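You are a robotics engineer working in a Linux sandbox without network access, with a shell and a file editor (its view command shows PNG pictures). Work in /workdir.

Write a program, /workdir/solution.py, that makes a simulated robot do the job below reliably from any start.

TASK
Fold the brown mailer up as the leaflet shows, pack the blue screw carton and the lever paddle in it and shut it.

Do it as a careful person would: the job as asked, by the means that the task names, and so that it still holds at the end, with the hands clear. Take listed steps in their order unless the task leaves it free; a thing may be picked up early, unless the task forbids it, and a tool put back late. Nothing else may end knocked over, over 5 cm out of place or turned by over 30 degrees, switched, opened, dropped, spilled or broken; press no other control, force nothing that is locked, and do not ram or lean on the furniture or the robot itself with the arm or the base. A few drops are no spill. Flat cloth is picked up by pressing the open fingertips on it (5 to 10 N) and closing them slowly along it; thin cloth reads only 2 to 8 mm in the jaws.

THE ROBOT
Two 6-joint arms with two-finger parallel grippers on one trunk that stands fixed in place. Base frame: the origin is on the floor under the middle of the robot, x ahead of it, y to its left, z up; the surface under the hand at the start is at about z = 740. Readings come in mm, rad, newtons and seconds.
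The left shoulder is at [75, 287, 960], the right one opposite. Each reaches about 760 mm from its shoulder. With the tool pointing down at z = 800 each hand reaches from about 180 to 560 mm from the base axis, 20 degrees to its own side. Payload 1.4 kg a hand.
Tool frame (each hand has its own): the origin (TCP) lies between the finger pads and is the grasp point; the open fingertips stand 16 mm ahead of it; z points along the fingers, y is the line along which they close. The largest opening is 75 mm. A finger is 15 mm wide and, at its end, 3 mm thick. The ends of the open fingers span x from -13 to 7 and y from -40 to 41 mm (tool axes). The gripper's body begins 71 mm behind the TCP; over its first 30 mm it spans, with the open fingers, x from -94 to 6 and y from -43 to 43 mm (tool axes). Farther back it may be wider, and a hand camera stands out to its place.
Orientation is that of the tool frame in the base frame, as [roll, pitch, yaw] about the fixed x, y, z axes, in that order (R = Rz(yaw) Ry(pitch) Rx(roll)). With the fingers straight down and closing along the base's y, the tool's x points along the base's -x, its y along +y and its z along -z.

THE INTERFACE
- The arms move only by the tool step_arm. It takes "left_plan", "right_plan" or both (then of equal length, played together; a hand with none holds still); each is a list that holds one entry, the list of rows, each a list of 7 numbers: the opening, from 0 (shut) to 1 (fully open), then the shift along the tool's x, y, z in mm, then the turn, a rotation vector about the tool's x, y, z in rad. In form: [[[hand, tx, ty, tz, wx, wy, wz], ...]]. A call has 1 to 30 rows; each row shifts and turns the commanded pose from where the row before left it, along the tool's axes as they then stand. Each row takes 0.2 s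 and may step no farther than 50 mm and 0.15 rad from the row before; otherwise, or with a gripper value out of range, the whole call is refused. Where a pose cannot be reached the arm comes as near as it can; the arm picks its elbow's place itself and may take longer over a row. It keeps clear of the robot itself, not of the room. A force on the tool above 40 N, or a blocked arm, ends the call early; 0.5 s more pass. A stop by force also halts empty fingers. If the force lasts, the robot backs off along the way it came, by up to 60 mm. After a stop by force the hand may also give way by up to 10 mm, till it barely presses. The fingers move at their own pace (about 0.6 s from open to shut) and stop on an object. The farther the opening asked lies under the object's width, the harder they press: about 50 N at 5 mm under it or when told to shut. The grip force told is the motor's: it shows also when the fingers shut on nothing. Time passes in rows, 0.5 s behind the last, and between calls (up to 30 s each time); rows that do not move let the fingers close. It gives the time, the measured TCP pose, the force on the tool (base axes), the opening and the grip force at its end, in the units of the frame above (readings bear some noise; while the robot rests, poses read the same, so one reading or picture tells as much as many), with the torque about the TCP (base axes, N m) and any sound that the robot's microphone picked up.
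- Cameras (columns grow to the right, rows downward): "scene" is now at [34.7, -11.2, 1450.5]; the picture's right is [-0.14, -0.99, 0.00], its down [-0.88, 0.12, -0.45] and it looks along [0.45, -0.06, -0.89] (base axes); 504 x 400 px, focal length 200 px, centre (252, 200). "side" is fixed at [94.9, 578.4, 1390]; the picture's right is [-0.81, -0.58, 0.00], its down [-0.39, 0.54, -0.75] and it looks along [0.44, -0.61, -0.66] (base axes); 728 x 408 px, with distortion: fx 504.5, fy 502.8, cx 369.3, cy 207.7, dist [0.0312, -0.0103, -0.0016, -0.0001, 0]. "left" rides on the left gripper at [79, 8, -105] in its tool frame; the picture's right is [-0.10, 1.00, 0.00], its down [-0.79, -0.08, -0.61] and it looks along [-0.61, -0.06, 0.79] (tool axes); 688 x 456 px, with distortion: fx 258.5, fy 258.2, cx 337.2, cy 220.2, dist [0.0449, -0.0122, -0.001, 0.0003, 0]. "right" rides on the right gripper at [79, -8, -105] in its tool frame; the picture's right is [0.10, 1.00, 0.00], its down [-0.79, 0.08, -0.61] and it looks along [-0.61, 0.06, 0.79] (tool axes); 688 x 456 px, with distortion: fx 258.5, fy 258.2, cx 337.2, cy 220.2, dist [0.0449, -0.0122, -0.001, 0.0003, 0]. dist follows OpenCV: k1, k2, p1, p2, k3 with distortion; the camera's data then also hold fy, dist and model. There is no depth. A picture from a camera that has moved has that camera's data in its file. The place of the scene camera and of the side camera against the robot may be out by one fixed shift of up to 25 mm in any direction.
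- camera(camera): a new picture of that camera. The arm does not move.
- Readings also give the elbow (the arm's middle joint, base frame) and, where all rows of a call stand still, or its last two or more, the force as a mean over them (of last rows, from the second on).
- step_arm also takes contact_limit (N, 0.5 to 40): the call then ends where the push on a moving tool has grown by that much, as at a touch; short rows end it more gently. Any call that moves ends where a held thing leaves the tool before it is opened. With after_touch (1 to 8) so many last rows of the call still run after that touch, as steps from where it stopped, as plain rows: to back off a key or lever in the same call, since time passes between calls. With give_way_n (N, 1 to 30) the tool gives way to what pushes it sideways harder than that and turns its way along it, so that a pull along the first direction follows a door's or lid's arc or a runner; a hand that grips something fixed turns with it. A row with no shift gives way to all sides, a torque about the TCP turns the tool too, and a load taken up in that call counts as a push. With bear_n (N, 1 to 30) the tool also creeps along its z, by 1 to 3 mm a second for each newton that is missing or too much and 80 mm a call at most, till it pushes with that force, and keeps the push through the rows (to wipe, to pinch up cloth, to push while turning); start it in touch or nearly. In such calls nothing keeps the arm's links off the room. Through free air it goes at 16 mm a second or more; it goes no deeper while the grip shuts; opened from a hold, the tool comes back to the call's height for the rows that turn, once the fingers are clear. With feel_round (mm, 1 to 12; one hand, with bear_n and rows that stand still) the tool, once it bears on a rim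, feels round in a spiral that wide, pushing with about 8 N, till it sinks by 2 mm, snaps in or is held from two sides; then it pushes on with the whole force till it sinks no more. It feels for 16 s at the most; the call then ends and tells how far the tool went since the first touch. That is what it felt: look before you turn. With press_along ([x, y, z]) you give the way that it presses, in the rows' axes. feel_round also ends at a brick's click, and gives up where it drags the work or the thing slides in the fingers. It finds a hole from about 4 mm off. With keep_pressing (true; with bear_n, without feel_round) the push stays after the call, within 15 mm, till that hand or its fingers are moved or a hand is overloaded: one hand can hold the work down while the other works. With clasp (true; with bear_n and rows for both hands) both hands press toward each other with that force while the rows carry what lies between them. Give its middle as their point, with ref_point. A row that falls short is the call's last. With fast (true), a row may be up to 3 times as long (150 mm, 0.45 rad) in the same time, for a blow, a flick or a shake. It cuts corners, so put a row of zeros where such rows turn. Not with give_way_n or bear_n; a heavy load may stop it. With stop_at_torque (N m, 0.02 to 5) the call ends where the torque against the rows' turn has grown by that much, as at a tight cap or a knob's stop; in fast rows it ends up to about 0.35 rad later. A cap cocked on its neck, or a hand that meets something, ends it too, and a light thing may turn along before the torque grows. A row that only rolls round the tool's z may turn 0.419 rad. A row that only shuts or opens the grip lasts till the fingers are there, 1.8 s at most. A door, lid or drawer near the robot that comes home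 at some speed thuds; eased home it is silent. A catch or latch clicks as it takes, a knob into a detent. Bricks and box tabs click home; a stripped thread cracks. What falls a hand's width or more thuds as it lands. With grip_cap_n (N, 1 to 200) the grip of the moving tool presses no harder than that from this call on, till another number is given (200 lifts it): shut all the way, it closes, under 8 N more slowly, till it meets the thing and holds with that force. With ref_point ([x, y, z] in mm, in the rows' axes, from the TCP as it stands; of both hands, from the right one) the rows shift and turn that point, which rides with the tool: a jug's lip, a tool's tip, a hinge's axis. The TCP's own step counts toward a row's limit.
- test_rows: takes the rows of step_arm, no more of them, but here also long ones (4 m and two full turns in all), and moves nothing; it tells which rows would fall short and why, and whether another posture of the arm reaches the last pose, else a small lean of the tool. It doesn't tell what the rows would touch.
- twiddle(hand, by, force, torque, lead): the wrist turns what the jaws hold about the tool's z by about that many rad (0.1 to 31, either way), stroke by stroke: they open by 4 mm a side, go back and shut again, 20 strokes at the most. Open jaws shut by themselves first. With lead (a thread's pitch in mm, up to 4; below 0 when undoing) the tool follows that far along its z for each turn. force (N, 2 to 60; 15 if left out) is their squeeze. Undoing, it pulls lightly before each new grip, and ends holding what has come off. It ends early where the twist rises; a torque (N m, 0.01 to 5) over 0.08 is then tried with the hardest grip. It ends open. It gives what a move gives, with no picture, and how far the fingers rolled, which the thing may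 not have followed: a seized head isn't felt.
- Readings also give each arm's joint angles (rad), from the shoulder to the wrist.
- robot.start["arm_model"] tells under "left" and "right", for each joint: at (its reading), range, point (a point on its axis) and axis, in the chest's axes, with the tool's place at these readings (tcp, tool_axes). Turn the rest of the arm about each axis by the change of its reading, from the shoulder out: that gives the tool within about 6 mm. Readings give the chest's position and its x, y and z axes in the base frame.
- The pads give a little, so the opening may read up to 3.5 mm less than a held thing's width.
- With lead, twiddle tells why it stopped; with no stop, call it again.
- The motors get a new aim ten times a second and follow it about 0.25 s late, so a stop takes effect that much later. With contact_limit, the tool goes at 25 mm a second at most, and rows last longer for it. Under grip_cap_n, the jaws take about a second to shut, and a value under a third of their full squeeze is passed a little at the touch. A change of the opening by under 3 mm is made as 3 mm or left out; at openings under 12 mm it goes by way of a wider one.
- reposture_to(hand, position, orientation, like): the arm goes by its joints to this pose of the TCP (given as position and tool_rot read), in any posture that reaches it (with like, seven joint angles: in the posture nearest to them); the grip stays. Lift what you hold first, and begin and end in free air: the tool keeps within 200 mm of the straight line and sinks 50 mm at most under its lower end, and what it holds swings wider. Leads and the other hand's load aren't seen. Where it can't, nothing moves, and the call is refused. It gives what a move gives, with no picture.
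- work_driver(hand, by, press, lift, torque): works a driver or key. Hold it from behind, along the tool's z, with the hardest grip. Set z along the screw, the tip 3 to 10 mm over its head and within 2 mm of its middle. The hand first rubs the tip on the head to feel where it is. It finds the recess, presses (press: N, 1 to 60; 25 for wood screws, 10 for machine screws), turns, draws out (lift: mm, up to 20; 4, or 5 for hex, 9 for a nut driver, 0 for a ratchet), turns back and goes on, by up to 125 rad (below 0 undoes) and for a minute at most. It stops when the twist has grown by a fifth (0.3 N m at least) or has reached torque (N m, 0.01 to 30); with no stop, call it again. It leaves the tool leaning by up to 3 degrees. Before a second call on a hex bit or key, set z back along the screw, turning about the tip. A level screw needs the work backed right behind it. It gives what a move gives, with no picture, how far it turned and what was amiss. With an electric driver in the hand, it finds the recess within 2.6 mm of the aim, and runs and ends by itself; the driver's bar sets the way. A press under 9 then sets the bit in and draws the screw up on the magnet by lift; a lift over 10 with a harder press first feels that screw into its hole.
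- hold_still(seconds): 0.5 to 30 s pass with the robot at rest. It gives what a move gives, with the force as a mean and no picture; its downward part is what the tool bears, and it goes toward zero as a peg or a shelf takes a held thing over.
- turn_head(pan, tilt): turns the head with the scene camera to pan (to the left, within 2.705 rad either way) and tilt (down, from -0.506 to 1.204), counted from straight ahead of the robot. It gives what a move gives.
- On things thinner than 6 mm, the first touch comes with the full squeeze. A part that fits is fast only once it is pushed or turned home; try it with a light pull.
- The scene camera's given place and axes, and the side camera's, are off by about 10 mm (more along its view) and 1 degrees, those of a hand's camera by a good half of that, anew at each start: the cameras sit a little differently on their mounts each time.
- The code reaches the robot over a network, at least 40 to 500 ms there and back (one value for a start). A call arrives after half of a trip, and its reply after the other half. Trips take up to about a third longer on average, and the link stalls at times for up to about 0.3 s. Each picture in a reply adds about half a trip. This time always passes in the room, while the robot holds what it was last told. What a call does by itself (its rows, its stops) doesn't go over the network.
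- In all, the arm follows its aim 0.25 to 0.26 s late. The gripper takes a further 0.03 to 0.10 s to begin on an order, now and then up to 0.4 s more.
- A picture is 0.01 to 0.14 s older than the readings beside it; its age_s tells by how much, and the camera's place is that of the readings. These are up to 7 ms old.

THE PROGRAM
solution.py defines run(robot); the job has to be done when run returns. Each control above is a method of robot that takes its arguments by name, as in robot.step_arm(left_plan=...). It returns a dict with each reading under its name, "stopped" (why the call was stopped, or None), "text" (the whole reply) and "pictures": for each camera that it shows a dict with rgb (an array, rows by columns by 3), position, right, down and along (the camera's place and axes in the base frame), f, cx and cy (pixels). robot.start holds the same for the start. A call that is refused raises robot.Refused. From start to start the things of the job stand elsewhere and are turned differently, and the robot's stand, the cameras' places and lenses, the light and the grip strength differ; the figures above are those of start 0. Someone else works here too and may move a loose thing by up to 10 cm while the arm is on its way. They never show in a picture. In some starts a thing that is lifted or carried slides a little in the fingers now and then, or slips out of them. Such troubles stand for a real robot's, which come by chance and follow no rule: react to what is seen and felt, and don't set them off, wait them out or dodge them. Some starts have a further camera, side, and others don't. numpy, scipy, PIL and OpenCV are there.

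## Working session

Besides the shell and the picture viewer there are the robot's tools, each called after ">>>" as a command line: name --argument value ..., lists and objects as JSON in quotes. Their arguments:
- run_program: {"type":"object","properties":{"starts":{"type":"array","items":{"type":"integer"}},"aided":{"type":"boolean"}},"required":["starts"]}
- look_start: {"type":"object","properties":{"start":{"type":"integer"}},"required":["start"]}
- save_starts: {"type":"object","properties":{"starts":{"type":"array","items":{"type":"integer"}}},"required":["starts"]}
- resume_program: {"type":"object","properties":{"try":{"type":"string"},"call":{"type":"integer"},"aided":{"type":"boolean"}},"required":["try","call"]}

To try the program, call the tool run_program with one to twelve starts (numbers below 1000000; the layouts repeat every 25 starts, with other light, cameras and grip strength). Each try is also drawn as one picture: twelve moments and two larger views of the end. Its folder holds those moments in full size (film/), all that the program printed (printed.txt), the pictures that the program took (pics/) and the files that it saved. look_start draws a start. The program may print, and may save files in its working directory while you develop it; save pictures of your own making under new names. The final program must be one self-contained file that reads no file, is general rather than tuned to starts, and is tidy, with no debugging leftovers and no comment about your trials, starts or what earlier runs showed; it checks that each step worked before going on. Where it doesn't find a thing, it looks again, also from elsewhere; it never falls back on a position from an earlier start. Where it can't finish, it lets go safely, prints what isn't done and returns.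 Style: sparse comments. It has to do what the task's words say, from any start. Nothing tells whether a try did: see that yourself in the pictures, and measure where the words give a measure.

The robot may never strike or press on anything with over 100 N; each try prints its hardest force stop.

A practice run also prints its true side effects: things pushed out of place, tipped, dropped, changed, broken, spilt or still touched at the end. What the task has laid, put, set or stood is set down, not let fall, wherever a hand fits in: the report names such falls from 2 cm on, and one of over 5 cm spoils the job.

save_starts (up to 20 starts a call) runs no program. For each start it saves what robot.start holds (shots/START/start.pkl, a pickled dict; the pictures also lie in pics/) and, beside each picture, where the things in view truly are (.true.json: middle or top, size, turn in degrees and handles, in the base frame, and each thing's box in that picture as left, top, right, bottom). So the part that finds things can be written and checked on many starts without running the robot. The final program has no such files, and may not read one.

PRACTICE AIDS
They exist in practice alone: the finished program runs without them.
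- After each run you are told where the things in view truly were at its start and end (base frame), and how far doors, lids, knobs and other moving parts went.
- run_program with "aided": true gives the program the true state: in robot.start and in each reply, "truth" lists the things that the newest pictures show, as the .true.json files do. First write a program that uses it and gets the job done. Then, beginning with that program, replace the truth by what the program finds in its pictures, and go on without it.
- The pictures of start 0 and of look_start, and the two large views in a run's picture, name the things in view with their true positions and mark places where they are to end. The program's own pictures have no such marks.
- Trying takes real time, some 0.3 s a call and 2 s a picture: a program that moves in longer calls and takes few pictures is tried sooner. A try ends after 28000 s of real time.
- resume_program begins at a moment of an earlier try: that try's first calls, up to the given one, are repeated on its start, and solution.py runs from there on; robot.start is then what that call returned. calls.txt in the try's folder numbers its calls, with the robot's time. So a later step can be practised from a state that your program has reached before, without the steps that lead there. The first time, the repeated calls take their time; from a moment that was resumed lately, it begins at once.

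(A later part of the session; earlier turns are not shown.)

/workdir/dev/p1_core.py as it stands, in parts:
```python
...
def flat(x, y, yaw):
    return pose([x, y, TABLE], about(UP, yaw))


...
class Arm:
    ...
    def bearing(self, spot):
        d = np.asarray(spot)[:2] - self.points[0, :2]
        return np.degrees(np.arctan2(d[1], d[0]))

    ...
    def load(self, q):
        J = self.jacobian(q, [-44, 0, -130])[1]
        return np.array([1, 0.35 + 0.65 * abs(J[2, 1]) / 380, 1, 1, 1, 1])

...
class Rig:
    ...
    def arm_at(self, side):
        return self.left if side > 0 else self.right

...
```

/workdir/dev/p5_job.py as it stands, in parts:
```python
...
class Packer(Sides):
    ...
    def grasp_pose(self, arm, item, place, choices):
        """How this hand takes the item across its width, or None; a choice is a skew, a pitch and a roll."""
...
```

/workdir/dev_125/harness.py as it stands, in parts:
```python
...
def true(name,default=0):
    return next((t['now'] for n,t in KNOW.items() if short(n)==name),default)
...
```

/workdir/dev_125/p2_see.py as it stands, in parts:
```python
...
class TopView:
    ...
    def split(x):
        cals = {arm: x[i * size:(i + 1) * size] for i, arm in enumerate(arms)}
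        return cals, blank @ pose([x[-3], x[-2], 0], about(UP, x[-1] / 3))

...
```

```bash
cd /workdir; cat > ears.py <<'E'
import re,glob,sys
for f in sorted(glob.glob('runs/1[123]*/log.txt')):
    cur={}; out=[]; seen=set()
    for l in open(f):
        if ' over |' in l:
            side='R' if cur.get('step')=='10' else 'L'
            if side not in seen:
                seen.add(side); out.append(f"{side}: be {cur.get(side+'be')} fe {cur.get(side+'fe')} back {cur.get('back')} front {cur.get('front')}")
        m=re.match(r'STEP (\S+)',l)
        if m: cur['step']=m[1]
        for k,v in re.findall(r'(\w+)=(-?\d+)',l): cur[k]=v
    if out: print(f[5:-8],' | '.join(out))
E
python ears.py; grep -n "STEP 8" -A75 runs/133_start155/log.txt | cut -c1-200
```

```text
111_start59 R: be 90 fe 81 back 92 front 92 | L: be 76 fe 81 back 87 front 88
111_start61 R: be 90 fe 83 back 92 front 92 | L: be 73 fe 85 back 91 front 88
111_start69 R: be 89 fe 83 back 92 front 92 | L: be 70 fe 74 back 88 front 88
111_start70 R: be 87 fe 84 back 92 front 92 | L: be 70 fe 82 back 87 front 88
111_start71 R: be 89 fe 82 back 92 front 92 | L: be 69 fe 83 back 89 front 88
111_start73 R: be 87 fe 82 back 92 front 92 | L: be 70 fe 82 back 88 front 88
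111_start74 R: be 88 fe 83 back 92 front 92 | L: be 69 fe 80 back 87 front 88
111_start75 R: be 88 fe 79 back 92 front 92 | L: be 70 fe 82 back 87 front 88
111_start76 R: be 83 fe 82 back 92 front 90
111_start77 R: be 88 fe 83 back 92 front 92 | L: be 70 fe 82 back 88 front 88
111_start78 R: be 88 fe 83 back 92 front 92 | L: be 70 fe 82 back 87 front 88
111_start79 R: be 85 fe 82 back 92 front 92 | L: be 70 fe 81 back 87 front 88
114_start76 L: be 77 fe 82 back 90 front 88
115_start68 R: be 86 fe 85 back 92 front 92
116_start80 R: be 88 fe 82 back 92 front 92 | L: be 71 fe 79 back 89 front 88
116_start81 R: be 91 fe 82 back 92 front 92 | L: be 71 fe 75 back 88 front 88
116_start82 R: be 88 fe 84 back 92 front 92 | L: be 87 fe 80 back 88 front 88
116_start83 R: be 89 fe 81 back 92 front 92 | L: be 78 fe 82 back 88 front 88
116_start84 R: be 88 fe 83 back 91 front 92 | L: be 71 fe 84 back 88 front 88
116_start85 R: be 88 fe 83 back 92 front 92 | L: be 72 fe 84 back 89 front 88
116_start86 R: be 89 fe 81 back 92 front 92 | L: be 81 fe 85 back 87 front 88
116_start87 R: be 87 fe 82 back 92 front 92 | L: be 71 fe 83 back 90 front 88
116_start88 R: be 90 fe 83 back 92 front 92 | L: be 71 fe 82 back 88 front 88
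116_start89 R: be 88 fe 82 back 92 front 92 | L: be 71 fe 84 back 87 front 88
116_start90 R: be 88 fe 85 back 92 front 92 | L: be 92 fe 84 back 88 front 90
116_start91 R: be 81 fe 84 back 92 front 92 | L: be 75 fe 76 back 88 front 89
119_start100 R: be 87 fe 86 back 92 front 92 | L: be 69 fe 85 back 88 front 89
119_start101 R: be 88 fe 84 back 92 front 92 | L: be 76 fe 82 back 90 front 88
119_start102 R: be 88 fe 82 back 92 front 92 | L: be 82 fe 82 back 89 front 88
119_start103 R: be 84 fe 84 back 92 front 92 | L: be 71 fe 81 back 89 front 88
119_start92 R: be 90 fe 84 back 92 front 92 | L: be 71 fe 79 back 86 front 88
119_start93 R: be 84 fe 83 back 92 front 92 | L: be 81 fe 82 back 89 front 88
119_start94 R: be 86 fe 85 back 92 front 92 | L: be 70 fe 75 back 88 front 89
119_start95 R: be 88 fe 82 back 92 front 92 | L: be 75 fe 81 back 87 front 88
119_start97 R: be 91 fe 82 back 92 front 92 | L: be 91 fe 84 back 88 front 88
119_start98 R: be 90 fe 87 back 92 front 92 | L: be 90 fe 85 back 88 front 92
119_start99 R: be 85 fe 83 back 92 front 92 | L: be 90 fe 84 back 87 front 88
122_start96 R: be 88 fe 82 back 92 front 92
123_start104 R: be 87 fe 84 back 92 front 92 | L: be 76 fe 82 back 87 front 88
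123_start105 R: be 86 fe 83 back 92 front 92 | L: be 71 fe 85 back 88 front 88
123_start106 R: be 88 fe 82 back 92 front 92 | L: be 74 fe 84 back 87 front 88
123_start107 R: be 87 fe 83 back 92 front 92 | L: be 70 fe 81 back 88 front 88
123_start108 R: be 86 fe 85 back 92 front 92 | L: be 70 fe 83 back 90 front 89
123_start109 R: be 87 fe 83 back 92 front 92 | L: be 71 fe 82 back 89 front 88
123_start110 R: be 87 fe 83 back 92 front 92 | L: be 78 fe 84 back 87 front 88
123_start111 R: be 87 fe 82 back 92 front 92 | L: be 79 fe 83 back 87 front 88
123_start112 R: be 86 fe 84 back 92 front 92 | L: be 85 fe 84 back 87 front 88
123_start113 R: be 88 fe 84 back 92 front 92 | L: be 92 fe 83 back 88 front 88
123_start114 R: be 88 fe 82 back 92 front 92 | L: be 78 fe 84 back 87 front 88
123_start115 R: be 90 fe 85 back 92 front 92 | L: be 82 fe 84 back 88 front 88
126_start137 R: be 87 fe 81 back 92 front 92 | L: be 82 fe 81 back 87 front 88
128_start137 L: be 75 fe 80 back 88 front 88
130_start137 L: be 84 fe 80 back 86 front 88
131_start140 R: be 89 fe 82 back 92 front 92 | L: be 83 fe 84 back 88 front 88
131_start143 R: be 89 fe 84 back 92 front 92 | L: be 79 fe 83 back 87 front 88
131_start144 R: be 88 fe 83 back 92 front 92 | L: be 73 fe 78 back 88 front 88
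131_start145 R: be 87 fe 84 back 92 front 92 | L: be 70 fe 83 back 88 front 88
131_start146 R: be 88 fe 84 back 92 front 92 | L: be 86 fe 82 back 89 front 88
131_start147 R: be 89 fe 83 back 92 front 92 | L: be 78 fe 83 back 91 front 88
131_start148 R: be 87 fe 83 back 92 front 92 | L: be 80 fe 82 back 87 front 88
131_start149 R: be 83 fe 84 back 92 front 89 | L: be 79 fe 81 back 90 front 88
131_start150 R: be 87 fe 83 back 92 front 92 | L: be 69 fe 82 back 88 front 88
131_start151 R: be 87 fe 84 back 92 front 92 | L: be 90 fe 82 back 88 front 88
133_start141 R: be 79 fe 84 back 92 front 92 | L: be 73 fe 78 back 89 front 89
133_start142 R: be 87 fe 83 back 92 front 92 | L: be 71 fe 83 back 87 front 88
133_start149 R: be 87 fe 82 back 92 front 92 | L: be 84 fe 83 back 89 front 88
133_start152 R: be 89 fe 81 back 92 front 92 | L: be 82 fe 82 back 88 front 88
133_start153 R: be 85 fe 83 back 92 front 92 | L: be 79 fe 81 back 90 front 88
133_start154 R: be 87 fe 83 back 92 front 92 | L: be 75 fe 80 back 88 front 88
133_start155 R: be 86 fe 83 back 92 front 92 | L: be 67 fe 83 back 89 front 88
99:STEP 8
100-== fold the left ears call 177 t 320.2
101-#185 obs err [0.8 0.9] -0.3 moved [-0.   0.1] 0.0 share 71 back:79/78 lid:-23/-20 | 
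102-#187 start | box -1 -1 0 |  | tip 21 -16 -57 off -5 -1 1 F -1 5 -6 o0 g27
103-#188 end | box -1 -1 0 | back=81 Lbe=91 | tip 3 -23 30 off -3 4 4 F -2 -5 16 o0 g28
104-#190 start | box -1 -1 0 | Lbe=45 | tip 53 -26 7 off -3 2 1 F -1 4 -5 o0 g27
105-#191 end | box 0 -1 0 | back=66 Lbe=167 | tip -34 -28 5 off -8 -13 -6 F -9 4 -13 o0 g28
106-#193 back | box 0 -1 0 | Lbe=86 | tip 46 -78 42 off -1 -5 -5 F 5 -3 9 o0 g28
107-#194 obs err [-0.2  0.9] -0.4 moved [-0.  0.] -0.0 share 71 back:68/66 Lbe:87/86 | 
108-#196 start | box 0 -1 0 |  | tip -118 -79 42 off 0 -3 -0 F -2 5 -8 o54 g0
109-#197 caught | box -1 -1 0 | front=86 Lfe=2 | tip -125 -57 42 off 1 -2 -0 F -1 14 -3 o10 g0
110-#198 turned | box -1 0 -2 | front=79 Lfe=153 | tip -56 -46 40 off -6 3 -3 F -7 -8 7 o5 g6
111-  [ 199 STOPPED stopped in row 4 (left hand): the held thing left the tool; the comman forces before [6.4, -3.1, 0.5] [0.4, 0.8, 20.2] after [0.0, 0.3, 0.3] [-0.7, -1.3, 4.0] ]
112-#205 pinched front ear | box -1 0 -2 | front=81 Lfe=94 | tip -87 -15 44 off -1 2 1 F 8 11 -2 o3 g17
113-#210 obs err [-0.1  0.1] -0.3 moved [0.1 0.2] -1.9 share 80 back:69/66 lid:-24/-20 Lbe:87/86 | Lfe=83
114-END 8@390 86 83 66 81
115-STEP 9
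116-== fold the right ears call 210 t 389.9
117-#218 obs err [-0.2  0.3] -0.3 moved [-0.1  0.2] -0.0 share 70 back:68/66 lid:-23/-20 | 
118-#220 start | box 0 -0 0 |  | tip 33 17 -55 off 7 2 4 F -4 -6 -5 o0 g37
119-#221 end | box 0 -0 0 | back=76 Rbe=79 | tip 9 20 29 off 3 -7 4 F -6 5 19 o0 g37
120-#223 start | box 0 -0 0 | Rbe=38 | tip 60 21 8 off 4 -7 2 F -4 -4 2 o0 g38
121-#224 end | box 0 -0 0 | back=64 Rbe=165 | tip -30 21 8 off -4 6 -3 F -8 -2 -12 o0 g37
122-#226 back | box 0 -0 0 | Rbe=86 | tip 55 68 46 off 2 1 -3 F 3 2 13 o0 g37
123-#227 obs err [-0.2  0.4] -0.3 moved [-0.  0.] -0.0 share 74 back:66/64 Rbe:87/86 | 
124-#229 start | box 0 -0 0 |  | tip 121 -77 41 off 2 -1 -1 F -3 -3 -6 o54 g0
125-#230 caught | box 0 -1 0 | front=85 Rfe=10 | tip 129 -56 41 off 3 -1 -2 F 0 9 -2 o4 g0
126-#231 turned | box 0 -1 0 | front=81 Rfe=156 | tip 49 -47 41 off -0 1 -3 F 10 -12 8 o5 g5
127-  [ 232 STOPPED stopped in row 4 (right hand): the held thing left the tool; the comma forces before [-0.2, -0.3, 21.6] [7.6, 6.5, -0.3] after [-0.5, 1.9, 5.2] [-0.4, 1.6, -0.7] ]
128-#238 pinched front ear | box 0 -1 0 | front=84 Rfe=96 | tip 86 -17 43 off 0 -0 0 F -8 13 -1 o3 g16
129-#243 obs err [0.6 0.6] -0.5 moved [-0.2 -0.8] -0.1 share 79 back:66/64 lid:-24/-20 Rbe:88/86 | Rfe=83
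130-END 9@460 86 83 64 84
131-STEP 10
132-== roll the right side call 243 t 459.6
133-#252 obs err [0.5 0.8] -0.5 moved [-0.1  0.2] -0.0 share 70  | 
134-lift 14 25
135-plant right [ 0.5 -8.  -3.2]
136-squeeze -2.5 69.6
137-#259 stroke | box -0 -1 0 | Rinner=28 Rwall top=4 | tip 27 4 20 off -3 4 0 F -13 7 -27 o68 g9
138-squeeze -2.5 68.1
139-#262 stroke | box -0 -1 0 | Rinner=39 Rwall top=2 | tip 26 4 20 off -3 4 0 F -12 5 -27 o66 g14
140-#265 obs err [0.4 0.8] -0.5 moved [-0.1 -0. ] -0.0 share 72 Rinner:16/15 | Rinner=15
141-#269 pinched ear | box -2 -2 1 | Lbe=90 | tip -91 42 39 off -1 -1 -3 F 1 4 -3 o3 g17
142-#270 righted | box 1 -9 4 | back=92 Lbe=86 | tip -91 11 28 off -1 -13 -2 F -4 -7 -3 o3 g18
143-#275 obs err [0.4 1.1] -0.5 moved [ 1.2 -7.7] 3.1 share 64 back:94/92 | 
144-#278 pinched ear | box -0 -1 0 | Rfe=90 | tip 90 -29 37 off -0 1 1 F -0 -0 -6 o3 g17
145-#279 righted | box 1 -0 0 | front=92 | tip 91 -23 33 off 1 1 3 F -7 17 -6 o3 g14
146-#282 obs err [-0.2  1.1] 0.1 moved [0.4 1. ] 0.6 share 43  | Rfe=83
147-#286 over | box 0 -1 1 | Rbe=90 Rfe=90 Rinner=53 Router=90 Rwall top=24 | tip -21 32 74 off -4 2 4 F -7 8 -6 o53 g0
148-#287 in | box 0 -0 1 | Rinner=107 | tip -20 38 31 off -4 5 6 F -6 6 -9 o50 g1
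149-#288 press 12 3 0 -21 lean -22 | box 0 -0 1 | Rwall top=27 | tip -22 36 28 off -2 -1 1 F -11 11 -17 o50 g0
150-#289 press 18 8 0 -18 lean -20 | box 0 -0 1 | Rinner=88 Rwall top=47 | tip -23 35 25 off -3 -1 1 F -15 10 -23 o50 g0
151-#290 press 20 12 0 -15 lean -16 | box 0 -0 1 | Rinner=71 Rwall top=67 | tip -24 35 23 off -3 -1 1 F -19 9 -25 o51 g4
152-#291 press 20 12 0 -14 lean -14 | box 0 -0 1 |  | tip -22 35 22 off 2 0 3 F -23 11 -28 o51 g4
153-#294 pinched side wall | box -2 -6 1 | back=89 Rinner=115 Rwall top=65 | tip 89 29 26 off -1 -2 -3 F 10 -8 8 o8 g50
154-#295 press 8 0 0 None lean -1 | box -2 -7 1 |  | tip -5 28 19 off -1 -2 -3 F 2 1 -12 o9 g4
155-#296 press 16 2 2 None lean -0 | box -1 -7 1 | Rinner=108 Rwall top=72 | tip -4 26 14 off 1 -2 -3 F 2 1 -21 o9 g5
156-  [ 297 heard : click, click ]
157-#297 press 23 5 3 None lean -0 | box -1 -7 1 | Rinner=99 Rwall top=81 | tip -4 21 9 off 0 -4 -3 F -1 3 -29 o9 g4
158-#298 press 23 5 3 None lean -0 | box -1 -7 1 | Rinner=96 Rwall top=84 | tip -4 20 6 off 0 -1 0 F -1 2 -30 o9 g5
159-#302 obs err [-0.4  0.5] 0.5 moved [ 8.6 -5.9] 2.4 share 45  | Lbe=67 Rinner=94
160-END 10@564 86 94 90
161-STEP 11
162-== roll the left side call 302 t 563.5
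163-#305 pinched side wall | box -4 -0 -0 | front=88 | tip 85 -1 29 off -4 -1 -1 F 2 -3 -5 o9 g27
164-#306 slid | box 0 -3 0 |  | tip 90 -2 30 off 0 -2 -0 F -5 4 -5 o9 g27
165-#310 obs err [-0.4  1.1] 0.1 moved [-0.3 -2. ] 0.2 share 48  | 
166-#312 obs err [0.  1.2] -0.1 moved [0.5 0.1] -0.1 share 64  | 
167-lift 14 25
168-plant left [ 3.2 10.3 -5.8]
169-squeeze -2.5 67.7
170-#320 stroke | box -0 -1 0 | Linner=29 Lwall top=3 | tip 25 -3 20 off -5 -3 1 F -10 -6 -27 o66 g8
171-squeeze -2.5 66.6
172-#323 stroke | box -0 -1 0 | Linner=41 | tip 25 -3 20 off -4 -3 1 F -12 -8 -27 o64 g10
173-#326 obs err [-0.1  1.2] -0.1 moved [-0.1  0. ] -0.0 share 63 Linner:14/16 | Linner=16
174-#330 over | box 2 1 -1 | Lbe=86 Lfe=84 Linner=34 Louter=10 Lwall top=108 | tip -17 -23 62 off 1 7 -9 F -7 -8 -3 o52 g0
```

```bash
cd /workdir; grep -n "class Item" -B2 -A75 dev/p2_see.py; sed -n '/def find_item/,$p' dev/p3_scout.py; cat dev/items.py; ls shots | tr '\n' ' '
```

```text
    def find_item(self, item):
        """Looks for an item on the table: from the head, unless that has misled it there before, then from each hand."""
        self.park()
        bounds = (self.edge - 10, self.edge + 500), (-self.sides[-1], self.sides[1])
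        place = search_item(self.scene(), item, *bounds)
        if place is not None and any(gap(place, phantom)[0] < 25 for phantom in self.phantoms):
            place = None
        for arm in sorted(self.arms, key=lambda arm: -arm.side * self.places.get(item.name, self.box)[1, 3]):
            for x, y in ((150, 500), (320, 380), (200, 150)):
                if place is None:
                    target = np.array([self.edge + x, arm.side * y, TABLE])
                    self.travel({arm: self.viewpoint(arm, target, 260, 0, 10, 0)}, grips={arm: [1]})
                    place = search_item(self.look(arm), item, *bounds)
                    self.park(arm)
        if place is None:
            raise Failed(f"the {item.name} is not in sight")
        self.places[item.name] = place
        return place
"""items.py RUN_START..: the items' places in the box frame over time"""
import sys,pickle,glob,re; sys.path.insert(0,'/workdir/dev')
import numpy as np, harness
m=harness.load()
for a in sys.argv[1:]:
    r,s=a.split('_'); last={}; out=[]
    for f in sorted(glob.glob(f'/workdir/runs/{int(r):03d}_start{s}/obs_*.pkl'),key=lambda f:int(re.findall(r'obs_(\d+)',f)[0])):
        n=int(re.findall(r'obs_(\d+)',f)[0])
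        if n<300: continue
        K=pickle.load(open(f,'rb'))[1]
        if 'brown mailer' not in K: continue
        B=m.flat(*K['brown mailer']['centre'][:2],K['brown mailer']['yaw'])
        for name in ('blue screw carton','lever paddle'):
            if name in K and K[name]['centre']!=last.get(name+'c'):
                last[name+'c']=K[name]['centre']; p=m.apply(m.inv(B),K[name]['centre'])
                if np.abs(p[:2]).max()<70 and np.abs(p-last.get(name,99)).max()>2: out.append(f"#{n} {name[-6]} {p[0]:.0f},{p[1]:.0f},{m.wrap(K[name]['yaw']-K['brown mailer']['yaw'])%180:.0f}°"); last[name]=p
    print(a,*out)
print(K['lever paddle'].get('size'),K['blue screw carton'].get('size'),m.PADDLE,m.CARTON)
0 1 10 11 12 13 14 15 16 17 18 19 2 20 21 22 23 24 3 4 5 6 7 8 9 
```

```bash
cd /workdir; cat dry.py | head -80; grep -h "FAILED" runs/1[123]*/log.txt | sort | uniq -c | sort -rn | cut -c1-200
```

```text
"""offline reach / clearance check of the whole job on the saved layouts"""
import sys,pickle,traceback; sys.path.insert(0,'/workdir/dev')
import numpy as np, harness, coll, glob, json
m=harness.load(); harness.DRY[0]=True
def truth(k):
    T={}
    for f in glob.glob(f'/workdir/shots/{k}/pics/*.true.json'):
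        d=json.load(open(f)); d=d if isinstance(d,list) else d.get('things',d)
        for t in d: T[t['name']]=t
    return T
EDGES={}
class Dry:
    Refused=Exception
    def __getattr__(s,k): return lambda **kw:{}
GOAL={}; ROWS=[0]; SEEN=set()
def send(self,aims,grips=None,**o):
    worst=[]; hits=[(99,)]
    for i in range(max(map(len,aims.values()))):
        for arm,q in aims.items():
            arm.aim=q[min(i,len(q)-1)]
            if grips and arm in grips: arm.grip=grips[arm][min(i,len(grips[arm])-1)]; arm.opening=75*arm.grip
        L,R=self.arms; worst.append(coll.clear(L,L.aim,L.grip,R,R.aim,R.grip))
        if FREE[0] and self.box is not None and self.slack:
            for arm in aims: hits.append(coll.to_box(m,arm,arm.aim,arm.grip,self.box,self.angles,rmin=0))
    w=np.min(worst,0); ROWS[0]+=len(worst)+4
    where=' '.join(f'{f.name}:{f.lineno}' for f in traceback.extract_stack() if ('p3' in f.filename or 'p4' in f.filename or 'p5' in f.filename) and f.name!='ensure')
    if w.min()<LIMIT and where not in SEEN: SEEN.add(where); print('  !! clearance arms/platform',w,where)
    h=min(hits,key=lambda h:h[0])
    if h[0]<BOXLIM and where+'b' not in SEEN: SEEN.add(where+'b'); print('  !! mailer',h,where)
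    for arm,q in aims.items(): arm.q=arm.solve(GOAL.get(arm,arm.goal),q[-1])[0]-arm.cal[6:12]/1000
LIMIT=0; FREE=[False]; BOXLIM=6
f0=m.Rig.follow
def follow(self,paths,*a,**k): GOAL.update({x:p[-1] for x,p in paths.items()}); FREE[0]=k.get('free') and '-b' in sys.argv; f0(self,paths,*a,**k); FREE[0]=False
m.Rig.follow=follow; m.Rig.send=send; m.Rig.take=lambda s,r:r; m.Rig.look=lambda s,a=None:None
def observe(self,loose=None,hands=()):
    for k in loose or ():
        if k[0]=='inner': self.angles[k]=16
        if k=='lid' and self.angles[k]==88: self.angles[k]=91
    if self.angles.get('front')==38: self.angles['front']=LIFTED[0]
    return 0
m.Scout.observe=observe; m.Scout.scene=lambda s:None
PLACE={}
m.Scout.find_item=lambda s,item:(s.park(),s.places.update(PLACE),PLACE[item.name])[2]
m.search_item=lambda p,item,x,y:PLACE[item.name]
pick0,put0=m.Packer.pick,m.Packer.put
def pick(s,item,*a):
    s.item=item; r=pick0(s,item,*a); s.g=r[1]; return r
def put(s,arm,T,over):
    item=s.item; put0(s,arm,T,over); P=T@m.inv(s.g); print('   put',item.name,PLACE[item.name][:2,3],'->',P[:2,3]) if VERB else 0; PLACE[item.name]=m.flat(*P[:2,3],m.yaw_of(P))
m.Packer.pick,m.Packer.put=pick,put
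LIFTED=[60]; lift0=m.Hands.lift
def lift(s,arm,fork,length,tops):
    if length==64.9: LIFTED[0]=32; print('   front lift',arm.name,fork.way,fork.pitch,round(fork.force),tops)
    return lift0(s,arm,fork,length,tops)
m.Hands.lift=lift
FILL=[0]
def filled(s): return 1000*sum(m.gap(P,s.box)[0]<70 for P in PLACE.values())
m.Packer.filled=filled
l0=m.Sides.press_rim
def press_rim(s,arm,fork,*a,**k):
    s.clicks+=len(k)
m.Sides.press_rim=press_rim
def recover(s): raise SystemError
m.Job.recover=recover
VERB=True
if not VERB or '-q' in sys.argv: m.note=lambda *a:a[0]=='shove' and harness.note('  ',*a); VERB=False
for k in [int(a) for a in sys.argv[1:] if a.isdigit()] or range(25):
    S=pickle.load(open(f'/workdir/shots/{k}/start.pkl','rb')); T=truth(k); r=Dry(); r.start=S; j=m.Job(r); ROWS[0]=0; SEEN.clear(); GOAL.clear()
    for arm in j.arms: arm.q=np.array(S[arm.name+'_joint angles'])[m.JOINTS]; arm.aim=arm.q.copy(); arm.goal=arm.tip()
    b=T['brown mailer']; j.box=m.flat(*b['centre'][:2],b['yaw'])
    p=m.Picture(S['pictures']['scene']); p.place=m.flat(*b['centre'][:2],b['yaw'])@m.inv(m.fit_mailer([p],j.box,{}, {},20,[0],(40,25,15,8,4)).box)@p.place; j.edge,j.sides=m.table_edges(p)
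    for item,n in ((m.CARTON,'blue screw carton'),(m.PADDLE,'lever paddle')): PLACE[item.name]=m.flat(*T[n]['centre'][:2],T[n]['yaw'])
    print('layout',k,'edge',j.edge,b['centre'][:2],m.wrap(b['yaw']+90))
    what='survey'; m.STATIONS=[] if '-s' in sys.argv else m.STATIONS
    try:
        j.park()
        for arm in j.arms:
            for dx,dy,*st in m.STATIONS: j.travel({arm:j.viewpoint(arm,m.apply(j.box,[0,50,0])+[dx,arm.side*dy,0],*st)})
            j.park(arm)
        for what,step,*a in j.steps()[2:10 if '-s' in sys.argv else 99]:
      8 FAILED roll the left side the side flap does not bend over
      6 FAILED roll the left side the side flap stays flat
      5 FAILED roll the left side the jaws missed the side wall
      5 FAILED move the lever paddle aside the jaws missed the lever paddle
      5 FAILED fold the right ears the jaws missed the front ear
      4 FAILED move the screw carton aside the jaws missed the screw carton
      4 FAILED move the lever paddle aside the lever paddle is out of reach
      3 FAILED shut the lid the left hand cannot reach [507. 107. 864.]
      3 FAILED move the lever paddle aside the hand has lost its load
      2 FAILED shut the lid the right hand cannot reach [409. -64. 866.]
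      2 FAILED shut the lid stopped in row 18 (left hand): the force on the tool passed its limit at 40 N (the readings are from after the stop); the commanded pose is now the measured one
      2 FAILED raise the front wall the mailer is not in sight
      2 FAILED pack the lever paddle the lever paddle is not in sight
      2 FAILED pack the lever paddle the jaws missed the lever paddle
      2 FAILED pack the lever paddle the hand has lost its load
      2 FAILED move the screw carton aside the hand has lost its load
      2 FAILED fold the right ears stopped in row 7 (right hand): the force on the tool passed its limit at 40 N (the readings are from after the stop); the commanded pose is now the measured one
      1 FAILED shut the lid the left hand cannot reach [507. 106. 864.]
      1 FAILED shut the lid stopped in row 21 (left hand): the force on the tool passed its limit at 45 N (the readings are from after the stop); the commanded pose is now the measured one
      1 FAILED shut the lid stopped in row 20 (left hand): the force on the tool passed its limit at 56 N (the readings are from after the stop); the commanded pose is now the measured one
      1 FAILED roll the left side the left hand cannot reach [372. 154. 896.]
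      1 FAILED roll the left side left hand out of reach, approached as far as the arm can: row 5 (row 5: the arm would meet the other arm; short by 6.0 mm and 0.017 rad)
      1 FAILED roll the left side left hand out of reach, approached as far as the arm can: row 1 (row 1: the arm would meet the other arm; short by 18.0 mm and 0.087 rad)
      1 FAILED raise the front wall left hand out of reach, approached as far as the arm can: row 5 (row 5: the arm would meet the robot's body; short by 9.0 mm and 0.017 rad)
      1 FAILED pack the screw carton the screw carton is no longer where it was
      1 FAILED pack the screw carton the jaws missed the screw carton
      1 FAILED pack the screw carton the hand has lost its load
```

```bash
cd /workdir; grep -n -i "PADDLE\b\|^Item\|CARTON =" dev/p[123]_*.py; sed -n '/^def search_item/,/^def /p' dev/p2_see.py; cat > lay.py <<'E'
import sys,pickle,glob,json; sys.path.insert(0,'/workdir/dev')
import numpy as np, harness
m=harness.load()
def truth(k):
    T={}
    for f in glob.glob(f'/workdir/shots/{k}/pics/*.true.json'):
        d=json.load(open(f)); d=d if isinstance(d,list) else d.get('things',d)
        for t in d: T[t['name']]=t
    return T
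for k in range(25):
    S=pickle.load(open(f'/workdir/shots/{k}/start.pkl','rb')); T=truth(k)
    class R: start=S
    j=m.Job(R); out=[]
    for arm in j.arms: arm.q=np.array(S[arm.name+'_joint angles'])[m.JOINTS]; arm.aim=arm.q.copy(); arm.goal=arm.tip()
    for item,n in ((m.CARTON,'blue screw carton'),(m.PADDLE,'lever paddle')):
        P=m.flat(*T[n]['centre'][:2],T[n]['yaw']); arm=j.arm_at(np.sign(P[1,3]))
        c=next((c for c in m.PLAIN+m.SLANTED if j.grasp_pose(arm,item,P,[c]) is not None),None)
        out.append(f"{n[-6:]} {P[0,3]:.0f} {P[1,3]:.0f} r{np.hypot(*(P[:2,3]-arm.points[0,:2])):.0f} rel{(T[n]['yaw']-arm.bearing(P[:3,3]))%180:.0f} {c}")
    print(k,*out,sep=' | ')
print(T['lever paddle'],T['blue screw carton'])
E
python lay.py
```

```text
dev/p1_core.py:1:"""Folds the roll-end mailer, packs the screw carton and the lever paddle, and shuts the lid."""
dev/p2_see.py:267:Item = namedtuple("Item", "name width height outline looks hold squeeze slot")
dev/p2_see.py:268:CARTON = Item("screw carton", 46, 21, np.array(mirrored([(37.5, -23), (37.5, 23)])), blue_and_white, 0, 12, -30)
dev/p2_see.py:269:PADDLE = Item("lever paddle", 37, 17, np.array(mirrored([(7, -42), (8, -17), (18, 4), (18, 35), (12, 42)]))[:, ::-1], dark, 12, 20, 35)
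def search_item(picture, item, x, y):
    """Where the item lies within these bounds, or None."""
    view = TopView(picture, TABLE + item.height / 2, x, y, 3 if x[1] - x[0] > 300 else 1.5)
    ray = view.points.mean((0, 1)) - picture.place[:3, 3]
    score, place = view.search(item.looks(view), [item.outline], 9, ray[:2] / ray[2] * item.height * 0.4)
    note('search', item.name, round(score * 100), place[:2, 3], yaw_of(place))
    return place if score > 0.55 else None


def fingertip_pixels(pictures):
0 | carton 405 286 r345 rel156 (0, 30, 0) | paddle 397 -335 r339 rel74 (0, 30, 0)
1 | carton 521 347 r463 rel51 (0, 30, 0) | paddle 348 -388 r301 rel41 (0, 30, 0)
2 | carton 472 226 r418 rel42 (0, 30, 0) | paddle 532 -405 r483 rel124 (0, 30, 0)
3 | carton 570 259 r512 rel86 (0, 30, 6) | paddle 362 -327 r303 rel34 (0, 30, 0)
4 | carton 421 287 r361 rel60 (0, 30, 0) | paddle 425 -332 r366 rel5 (0, 30, 0)
5 | carton 319 394 r276 rel138 (0, 20, 0) | paddle 400 -252 r343 rel36 (0, 30, 0)
6 | carton 615 385 r562 rel139 (0, 30, 0) | paddle 486 -238 r430 rel63 (0, 30, 0)
7 | carton 339 257 r282 rel148 (0, 30, 0) | paddle 400 -535 r413 rel70 (0, 30, 0)
8 | carton 332 430 r302 rel17 (0, 30, 0) | paddle 528 -310 r468 rel33 (0, 30, 0)
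9 | carton 424 200 r377 rel1 (0, 30, 0) | paddle 269 -423 r242 rel46 (0, -14, 0)
10 | carton 516 201 r467 rel5 (0, 30, 0) | paddle 454 -538 r460 rel54 (0, 30, 0)
11 | carton 494 451 r460 rel137 (0, 30, 0) | paddle 436 -191 r391 rel130 (0, 30, 0)
12 | carton 395 345 r338 rel125 (0, 30, 0) | paddle 666 -160 r622 rel75 (15, 42, 15)
13 | carton 396 209 r348 rel46 (0, 30, 0) | paddle 280 -260 r224 rel144 (0, 0, 0)
14 | carton 329 334 r271 rel140 (0, 30, 0) | paddle 480 -321 r420 rel13 (0, 30, 0)
15 | carton 311 351 r256 rel152 (0, 8, 12) | paddle 519 -405 r471 rel113 (0, 30, 0)
16 | carton 438 294 r378 rel101 (0, 30, 0) | paddle 338 -378 r289 rel164 (0, 30, 0)
17 | carton 348 232 r296 rel179 (0, 30, 0) | paddle 270 -320 r211 rel45 (0, 0, 0)
18 | carton 563 434 r521 rel53 (0, 30, 0) | paddle 475 -302 r415 rel167 (0, 30, 0)
19 | carton 257 211 r216 rel91 (0, 30, 0) | paddle 513 -335 r454 rel17 (0, 30, 0)
20 | carton 306 284 r247 rel22 (0, 8, 12) | paddle 279 -282 r220 rel28 (0, 0, 0)
21 | carton 452 204 r404 rel17 (0, 30, 0) | paddle 512 -486 r489 rel156 (0, 30, 0)
22 | carton 454 175 r413 rel160 (0, 30, 0) | paddle 456 -500 r444 rel47 (0, 30, 0)
23 | carton 424 425 r385 rel13 (0, 30, 0) | paddle 398 -224 r346 rel53 (0, 30, 0)
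24 | carton 433 177 r393 rel151 (0, 30, 0) | paddle 390 -438 r358 rel143 (0, 30, 0)
{'name': 'lever paddle', 'centre': [390.0, -438.0, 748.0], 'size': [85.0, 37.0, 17.0], 'yaw': -60.0, 'tilt': 0, 'foot_top_z': [740.0, 757.0], 'box': [-6, 209, 42, 251]} {'name': 'blue screw carton', 'centre': [433.0, 177.0, 750.0], 'size': [75.0, 46.0, 21.0], 'yaw': -47.0, 'tilt': 0, 'foot_top_z': [740.0, 761.0], 'box': [435, 170, 491, 219]}
```

```bash
cd /workdir; ls runs/133_start137/pics | grep right | tail -12; python - <<'E'
import cv2,glob,numpy as np
fs=sorted(glob.glob('runs/133_start137/pics/*_right.png'))
fs=[f for f in fs if 60<=int(f.split('/')[-1][:3])<=68]
print(fs)
ims=[cv2.resize(cv2.imread(f)[100:400,180:520],None,fx=2,fy=2,interpolation=cv2.INTER_CUBIC) for f in fs[:2]]
cv2.imwrite('v/a.jpg',(255*(np.hstack(ims)/255.)**0.6).astype(np.uint8))
E
```

```text
040_right.json
040_right.png
042_right.json
042_right.png
044_right.json
044_right.png
047_right.json
047_right.png
050_right.json
050_right.png
078_right.json
078_right.png
[]Traceback (most recent call last):
  File "<stdin>", line 6, in <module>
    return _nx.concatenate(arrs, 1, dtype=dtype, casting=casting)
           ~~~~~~~~~~~~~~~^^^^^^^^^^^^^^^^^^^^^^^^^^^^^^^^^^^^^^^
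ValueError: need at least one array to concatenate
```

View /workdir/v/a.jpg

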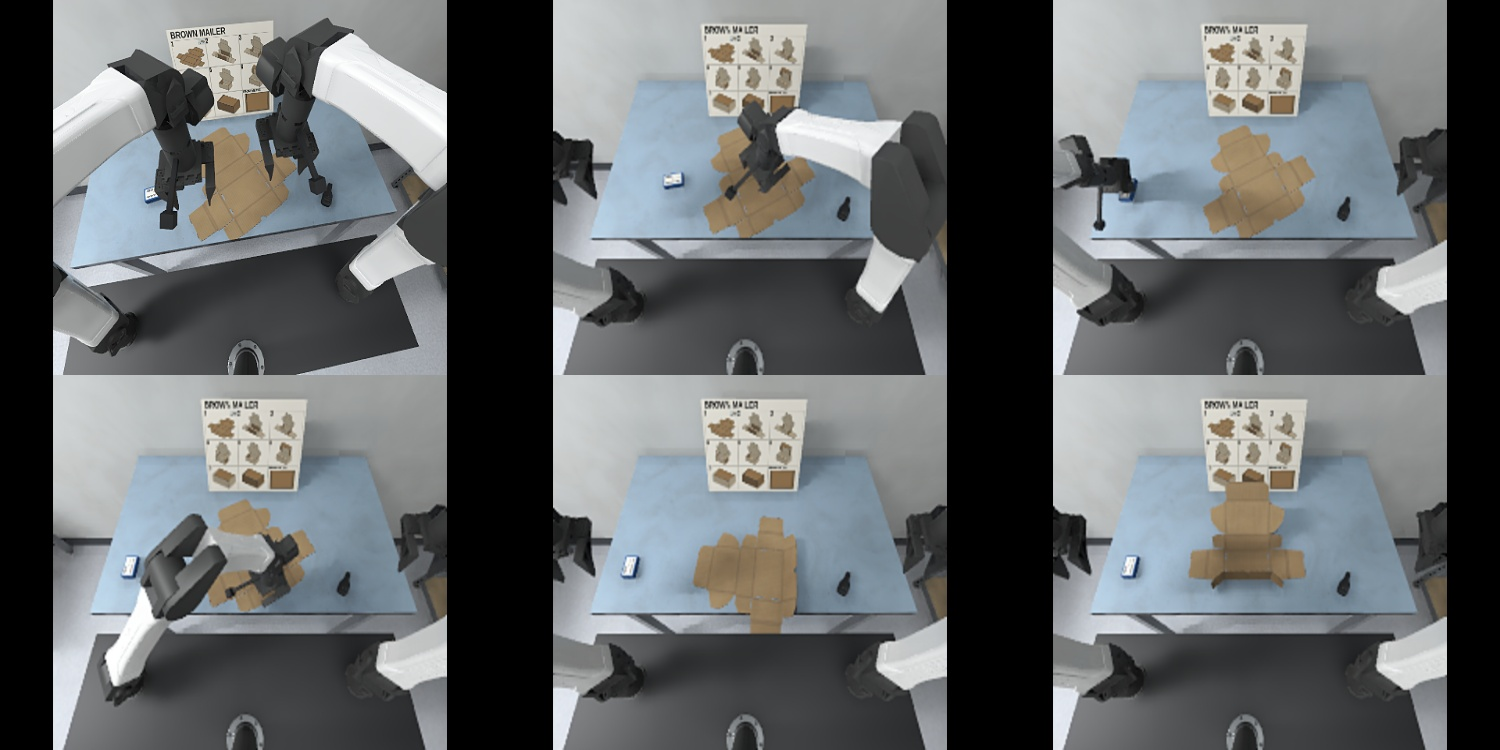

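```bash
cd /workdir; python - <<'E'
import cv2,glob,numpy as np
fs=['runs/133_start137/pics/050_right.png','runs/133_start137/pics/047_right.png']
ims=[cv2.imread(f) for f in fs]
cv2.imwrite('v/a.jpg',(255*(np.hstack(ims)/255.)**0.6).astype(np.uint8))
E
```

```text
(no output)
```

View /workdir/v/a.jpg

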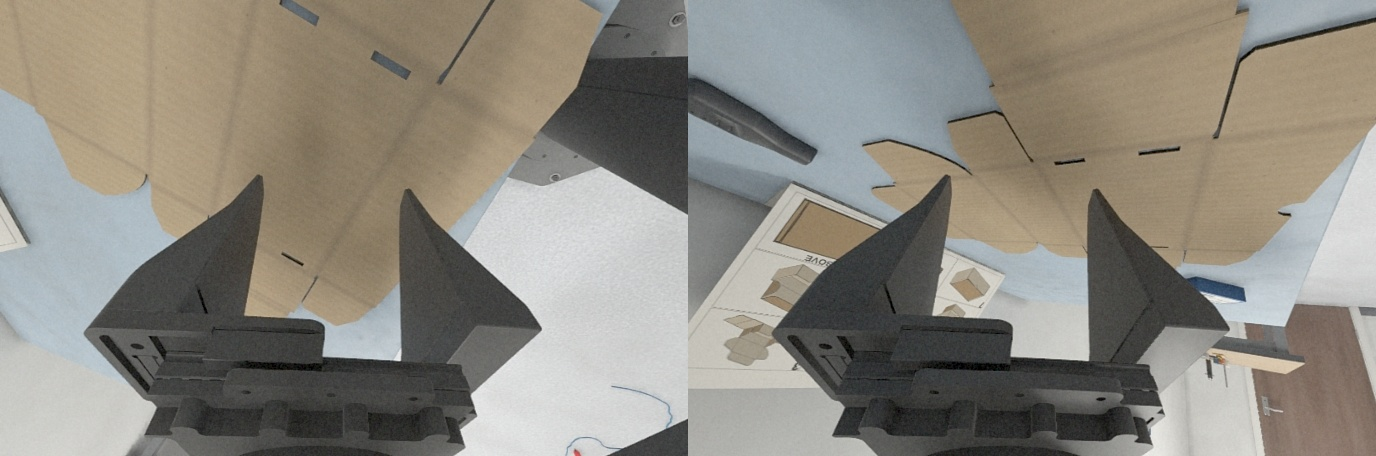

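```bash
cd /workdir; python - <<'E'
import cv2,glob,numpy as np
im=cv2.imread('runs/133_start137/pics/078_right.png')
im=cv2.resize(im[0:300,130:560],None,fx=2.2,fy=2.2,interpolation=cv2.INTER_CUBIC)
cv2.imwrite('v/a.jpg',(255*(im/255.)**0.6).astype(np.uint8))
E
```

```text
(no output)
```

View /workdir/v/a.jpg

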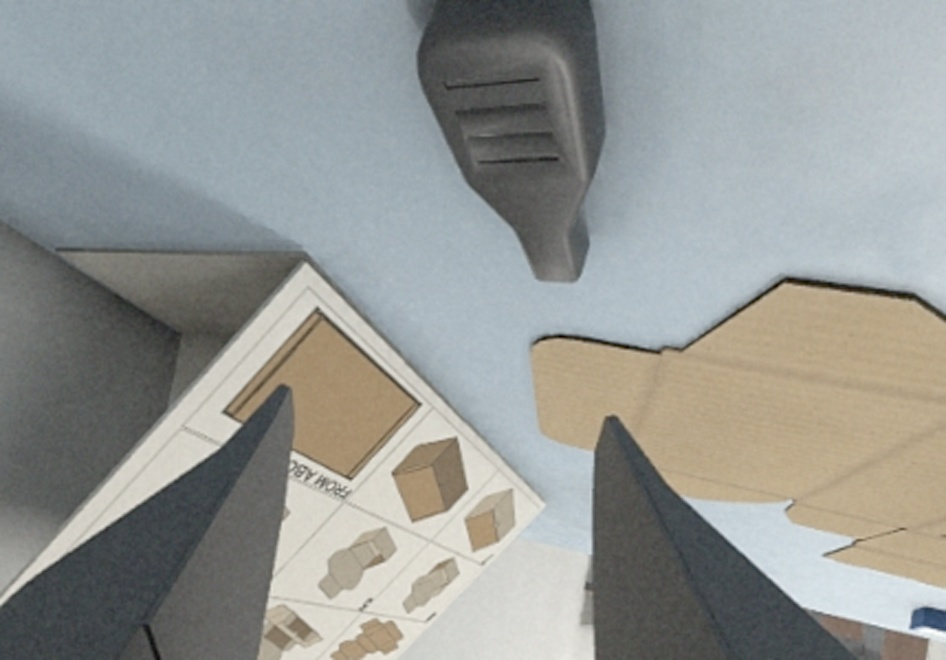

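```bash
cd /workdir/dev; cat ed.py; sed -n 1,100p p1_core.py; sed -n 1,112p p3_scout.py
```

```text
def sub(f,a,b,n=1):
    s=open(f).read(); assert s.count(a)>=1,(f,a); open(f,'w').write(s.replace(a,b) if n==0 else s.replace(a,b,n))
def block(f,start,end,new):
    """replaces from the text start up to (not including) the text end"""
    s=open(f).read(); i=s.index(start); k=s.index(end,i+1) if end else len(s); open(f,'w').write(s[:i]+new+s[k:])
P1,P2,P3,P4,P5=[f'/workdir/dev/{n}.py' for n in ('p1_core','p2_see','p3_scout','p4_hands','p5_job')]
"""Folds the roll-end mailer, packs the screw carton and the lever paddle, and shuts the lid."""
import re
from collections import namedtuple
from contextlib import suppress

import cv2
import numpy as np
from scipy.optimize import least_squares
from scipy.spatial.transform import Rotation

TABLE = 740.0
CARD = 3.0
JOINTS = [0, 1, 3, 4, 5, 6]
STIFFNESS = np.array([80, 80, 80, 10, 10, 10.0])
TIP = np.array([1.5, 0, 16.0])
BENT_ELBOW = 0.9  # with a straighter elbow the joints' friction reads as a large force
PLATFORM = (170, 890)  # how far ahead and how high the robot's platform stands
UP = np.array([0, 0, 1.0])


class Failed(Exception):
    pass


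class Stopped(Failed):
    """A hand pressed too hard, or fell short of its aim."""

    def __init__(self, why, rows_left):
        super().__init__(why)
        self.short, self.cramped, self.rows_left = "reach" in why, "body" in why, rows_left


# ---------------------------------------------------------------- geometry

def turn(v):
    return Rotation.from_rotvec(v).as_matrix()


def turn_of(R):
    return Rotation.from_matrix(R).as_rotvec()


def about(axis, degrees):
    return turn(np.radians(degrees) * np.asarray(axis, float))


def pose(p=(0, 0, 0), R=None):
    T = np.eye(4)
    T[:3, 3] = p
    if R is not None:
        T[:3, :3] = R
    return T


def inv(T):
    return pose(-T[:3, :3].T @ T[:3, 3], T[:3, :3].T)


def apply(T, P):
    return np.asarray(P, float) @ T[:3, :3].T + T[:3, 3]


def nudge(x):
    return pose(x[:3], turn(np.asarray(x[3:6]) / 1000))


def flat(x, y, yaw):
    return pose([x, y, TABLE], about(UP, yaw))


def yaw_of(T):
    return np.degrees(np.arctan2(T[1, 0], T[0, 0]))


def wrap(degrees):
    return (degrees + 180) % 360 - 180


def facing(heading=0, pitch=0, roll=0):
    """Fingers down, camera looking along heading; pitch swings them that way, roll to its left."""
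    return about(UP, heading) @ about([1, 0, 0], roll) @ about([0, -1, 0], pitch) @ np.diag([-1.0, 1, -1])


def raised(T, dz):
    return pose(T[:3, 3] + dz * UP, T[:3, :3])


def between(A, B, t):
    R = A[:3, :3] @ turn(turn_of(A[:3, :3].T @ B[:3, :3]) * t)
    return pose(A[:3, 3] + (B[:3, 3] - A[:3, 3]) * t, R)


def gap(A, B):
    return np.linalg.norm(A[:3, 3] - B[:3, 3]), np.linalg.norm(turn_of(A[:3, :3].T @ B[:3, :3]))


def moved(A, B):
    distance, angle = gap(A, B)
    return distance + 120 * angle



# ---------------------------------------------------------------- keeping track

# Where a hand looks from: the spot it looks at, its height, and the swing, lean and sway of its fingers.
STATIONS = [(-60, 110, 150, 0, 0, 0), (-40, 60, 110, 50, 5, -20), (0, 30, 130, 95, 10, 10), (0, -40, 70, 30, 25, 15),
            (-70, 0, 100, -20, -10, -10), (-30, 30, 140, -60, 10, 15), (20, 90, 90, -95, 20, -10), (-40, 120, 60, -20, 30, 0),
            (-90, 20, 60, -50, 5, 15)]


class Scout(Rig):
    """Knows where the mailer is and how its creases stand, and calibrates the arms and the scene camera on it."""

    def __init__(self, robot):
        super().__init__(robot)
        self.box = self.eye = self.edge = self.sides = None
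        self.angles, self.slack = {}, set()
        self.tips, self.empty, self.places, self.phantoms = {}, {}, {}, []

    def at(self, x, y, z, heading=0, pitch=0, roll=0):
        """A fingertip pose in the box's frame; heading counts from the direction of the lid."""
        return self.box @ pose([x, y, z], facing(90 + heading, pitch, roll))

    def slant(self, spot, azimuth=0, lean=0, heading=0):
        """A fingertip pose in the box's frame, the fingers leant toward azimuth; both angles count left from the lid's way."""
        toward = about(UP, 90 + azimuth)
        return self.box @ pose(spot, toward @ about([0, -1, 0], lean) @ toward.T @ facing(90 + heading))

    def hinge(self, name, along=0):
        return self.box @ folded(self.angles)[PANELS[name][0]] @ CREASES[name][0] @ pose([0, along, 0])

    def parked(self, arm):
        return pose([270, arm.side * 450, 960], facing(arm.side * 10))

    def park(self, *arms):
        self.travel({arm: [arm.above(arm.goal, max(150, arm.goal[2, 3] - TABLE)), self.parked(arm)] for arm in arms or self.arms})

    def scene(self):
        picture = self.look()
        if self.eye is not None:
            picture.place = self.eye
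        return picture

    def find_blank(self):
        self.park()
        for pan, tilt in ((0, 1.1), (0.25, 1.0), (-0.25, 1.0)):
            self.take(self.robot.turn_head(pan=pan, tilt=tilt))
            picture = self.look()
            blank = search_blank(picture)
            if blank is not None:
                self.box = fit_mailer([picture], blank, {}, {}, 20, [0]).box
                return True

    def observe(self, loose=None, hands=()):
        """Updates the mailer's place and the loose creases, given with how many degrees each may be off; tells how far it had moved."""
        pictures, before = [self.scene(), *map(self.look, hands)], self.box
        free = {**dict.fromkeys(self.slack, 8), **(loose or {})}
        hidden = min(gap(arm.goal, before)[0] for arm in self.arms) < 300

        def search(box, shift):
            return fit_mailer(pictures, *scan_mailer(pictures, box, self.angles, free, shift), free, 8, [0] + [1.5] * len(hands))

        fit = max((search(before, shift) for shift in (0.1, 6, 35)), key=lambda f: f.share - moved(before, f.box) / 2000)
        if fit.share < 0.6 and not hidden:
            around = [search(before @ pose([x, y, 0], about(UP, yaw)), 15) for x in (-40, 40) for y in (-40, 40) for yaw in (-15, 15)]
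            fit = max([fit] + [f for f in around if f.share > fit.share + 0.1], key=lambda f: f.share)
        report(self, pictures, fit, loose)
        if fit.share < 0.2:
            if hidden:
                return 0
            raise Failed("the mailer is not in sight")
        self.box = fit.box
        self.angles.update({name: fit.angles[name] for name in loose or ()})
        return moved(before, self.box)

    def viewpoint(self, arm, target, height, swing, lean, sway):
        """A pose from which the hand's camera sees the target above its own fingers."""
        spot = target + height * UP
        for _ in range(4):
            T = arm.leaning(spot, arm.bearing(spot) + arm.side * swing, lean, arm.side * sway)
            camera = T @ pose(-TIP) @ arm.mount
            ray = camera[:3, :3] @ [0, -0.3, 1]
            spot = spot + 0.8 * (target - camera[:3, 3] - ray * (target[2] - camera[2, 3]) / ray[2])
            spot[0] = max(spot[0], 280)
        return T

    def survey(self, arm):
        """One hand looks at the flat blank from several sides."""
        middle, pictures = apply(self.box, [0, 50, 0]), []
        for dx, dy, *station in STATIONS:
            with suppress(Failed):  # a picture from wherever the hand has got to serves as well
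                self.travel({arm: self.viewpoint(arm, middle + [dx, arm.side * dy, 0], *station)}, grips={arm: [1]})
            pictures.append(self.look(arm))
        self.park(arm)
        starts, views = [self.box @ pose([x, y, 0]) for x in (-60, -30, 0, 30, 60) for y in (-60, -30, 0, 30, 60)], []
        blank = max((fit_mailer(pictures[:1], B, {}, {}, 20, [0], (30, 20, 12, 8, 4)) for B in starts), key=lambda f: f.share).box
        for picture in pictures:
            fit = fit_mailer([picture], blank, {}, {}, 0, [15], (30, 20, 12, 8, 4, 3, 3))
            if fit.share > 0.25:
                views.append((picture, inv(blank) @ fit.cameras[0], fit.covariance[3:, 3:]))
        self.tips[arm] = fingertip_pixels(pictures)
        return views

    def calibrate(self):
        views = self.survey(self.left) + self.survey(self.right)
        if self.observe() > 3 or len(views) < 14 or any(tips is None for tips in self.tips.values()):
            return False
        blank = calibrate(self.arms, views, self.tips, self.box)
        note("calibration", *(np.round(a.cal, 1) for a in self.arms))
        picture = self.look()
        picture.place = blank @ inv(self.box) @ picture.place
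        self.eye = picture.place = fit_mailer([picture], blank, {}, {}, 0, [12]).cameras[0]
```

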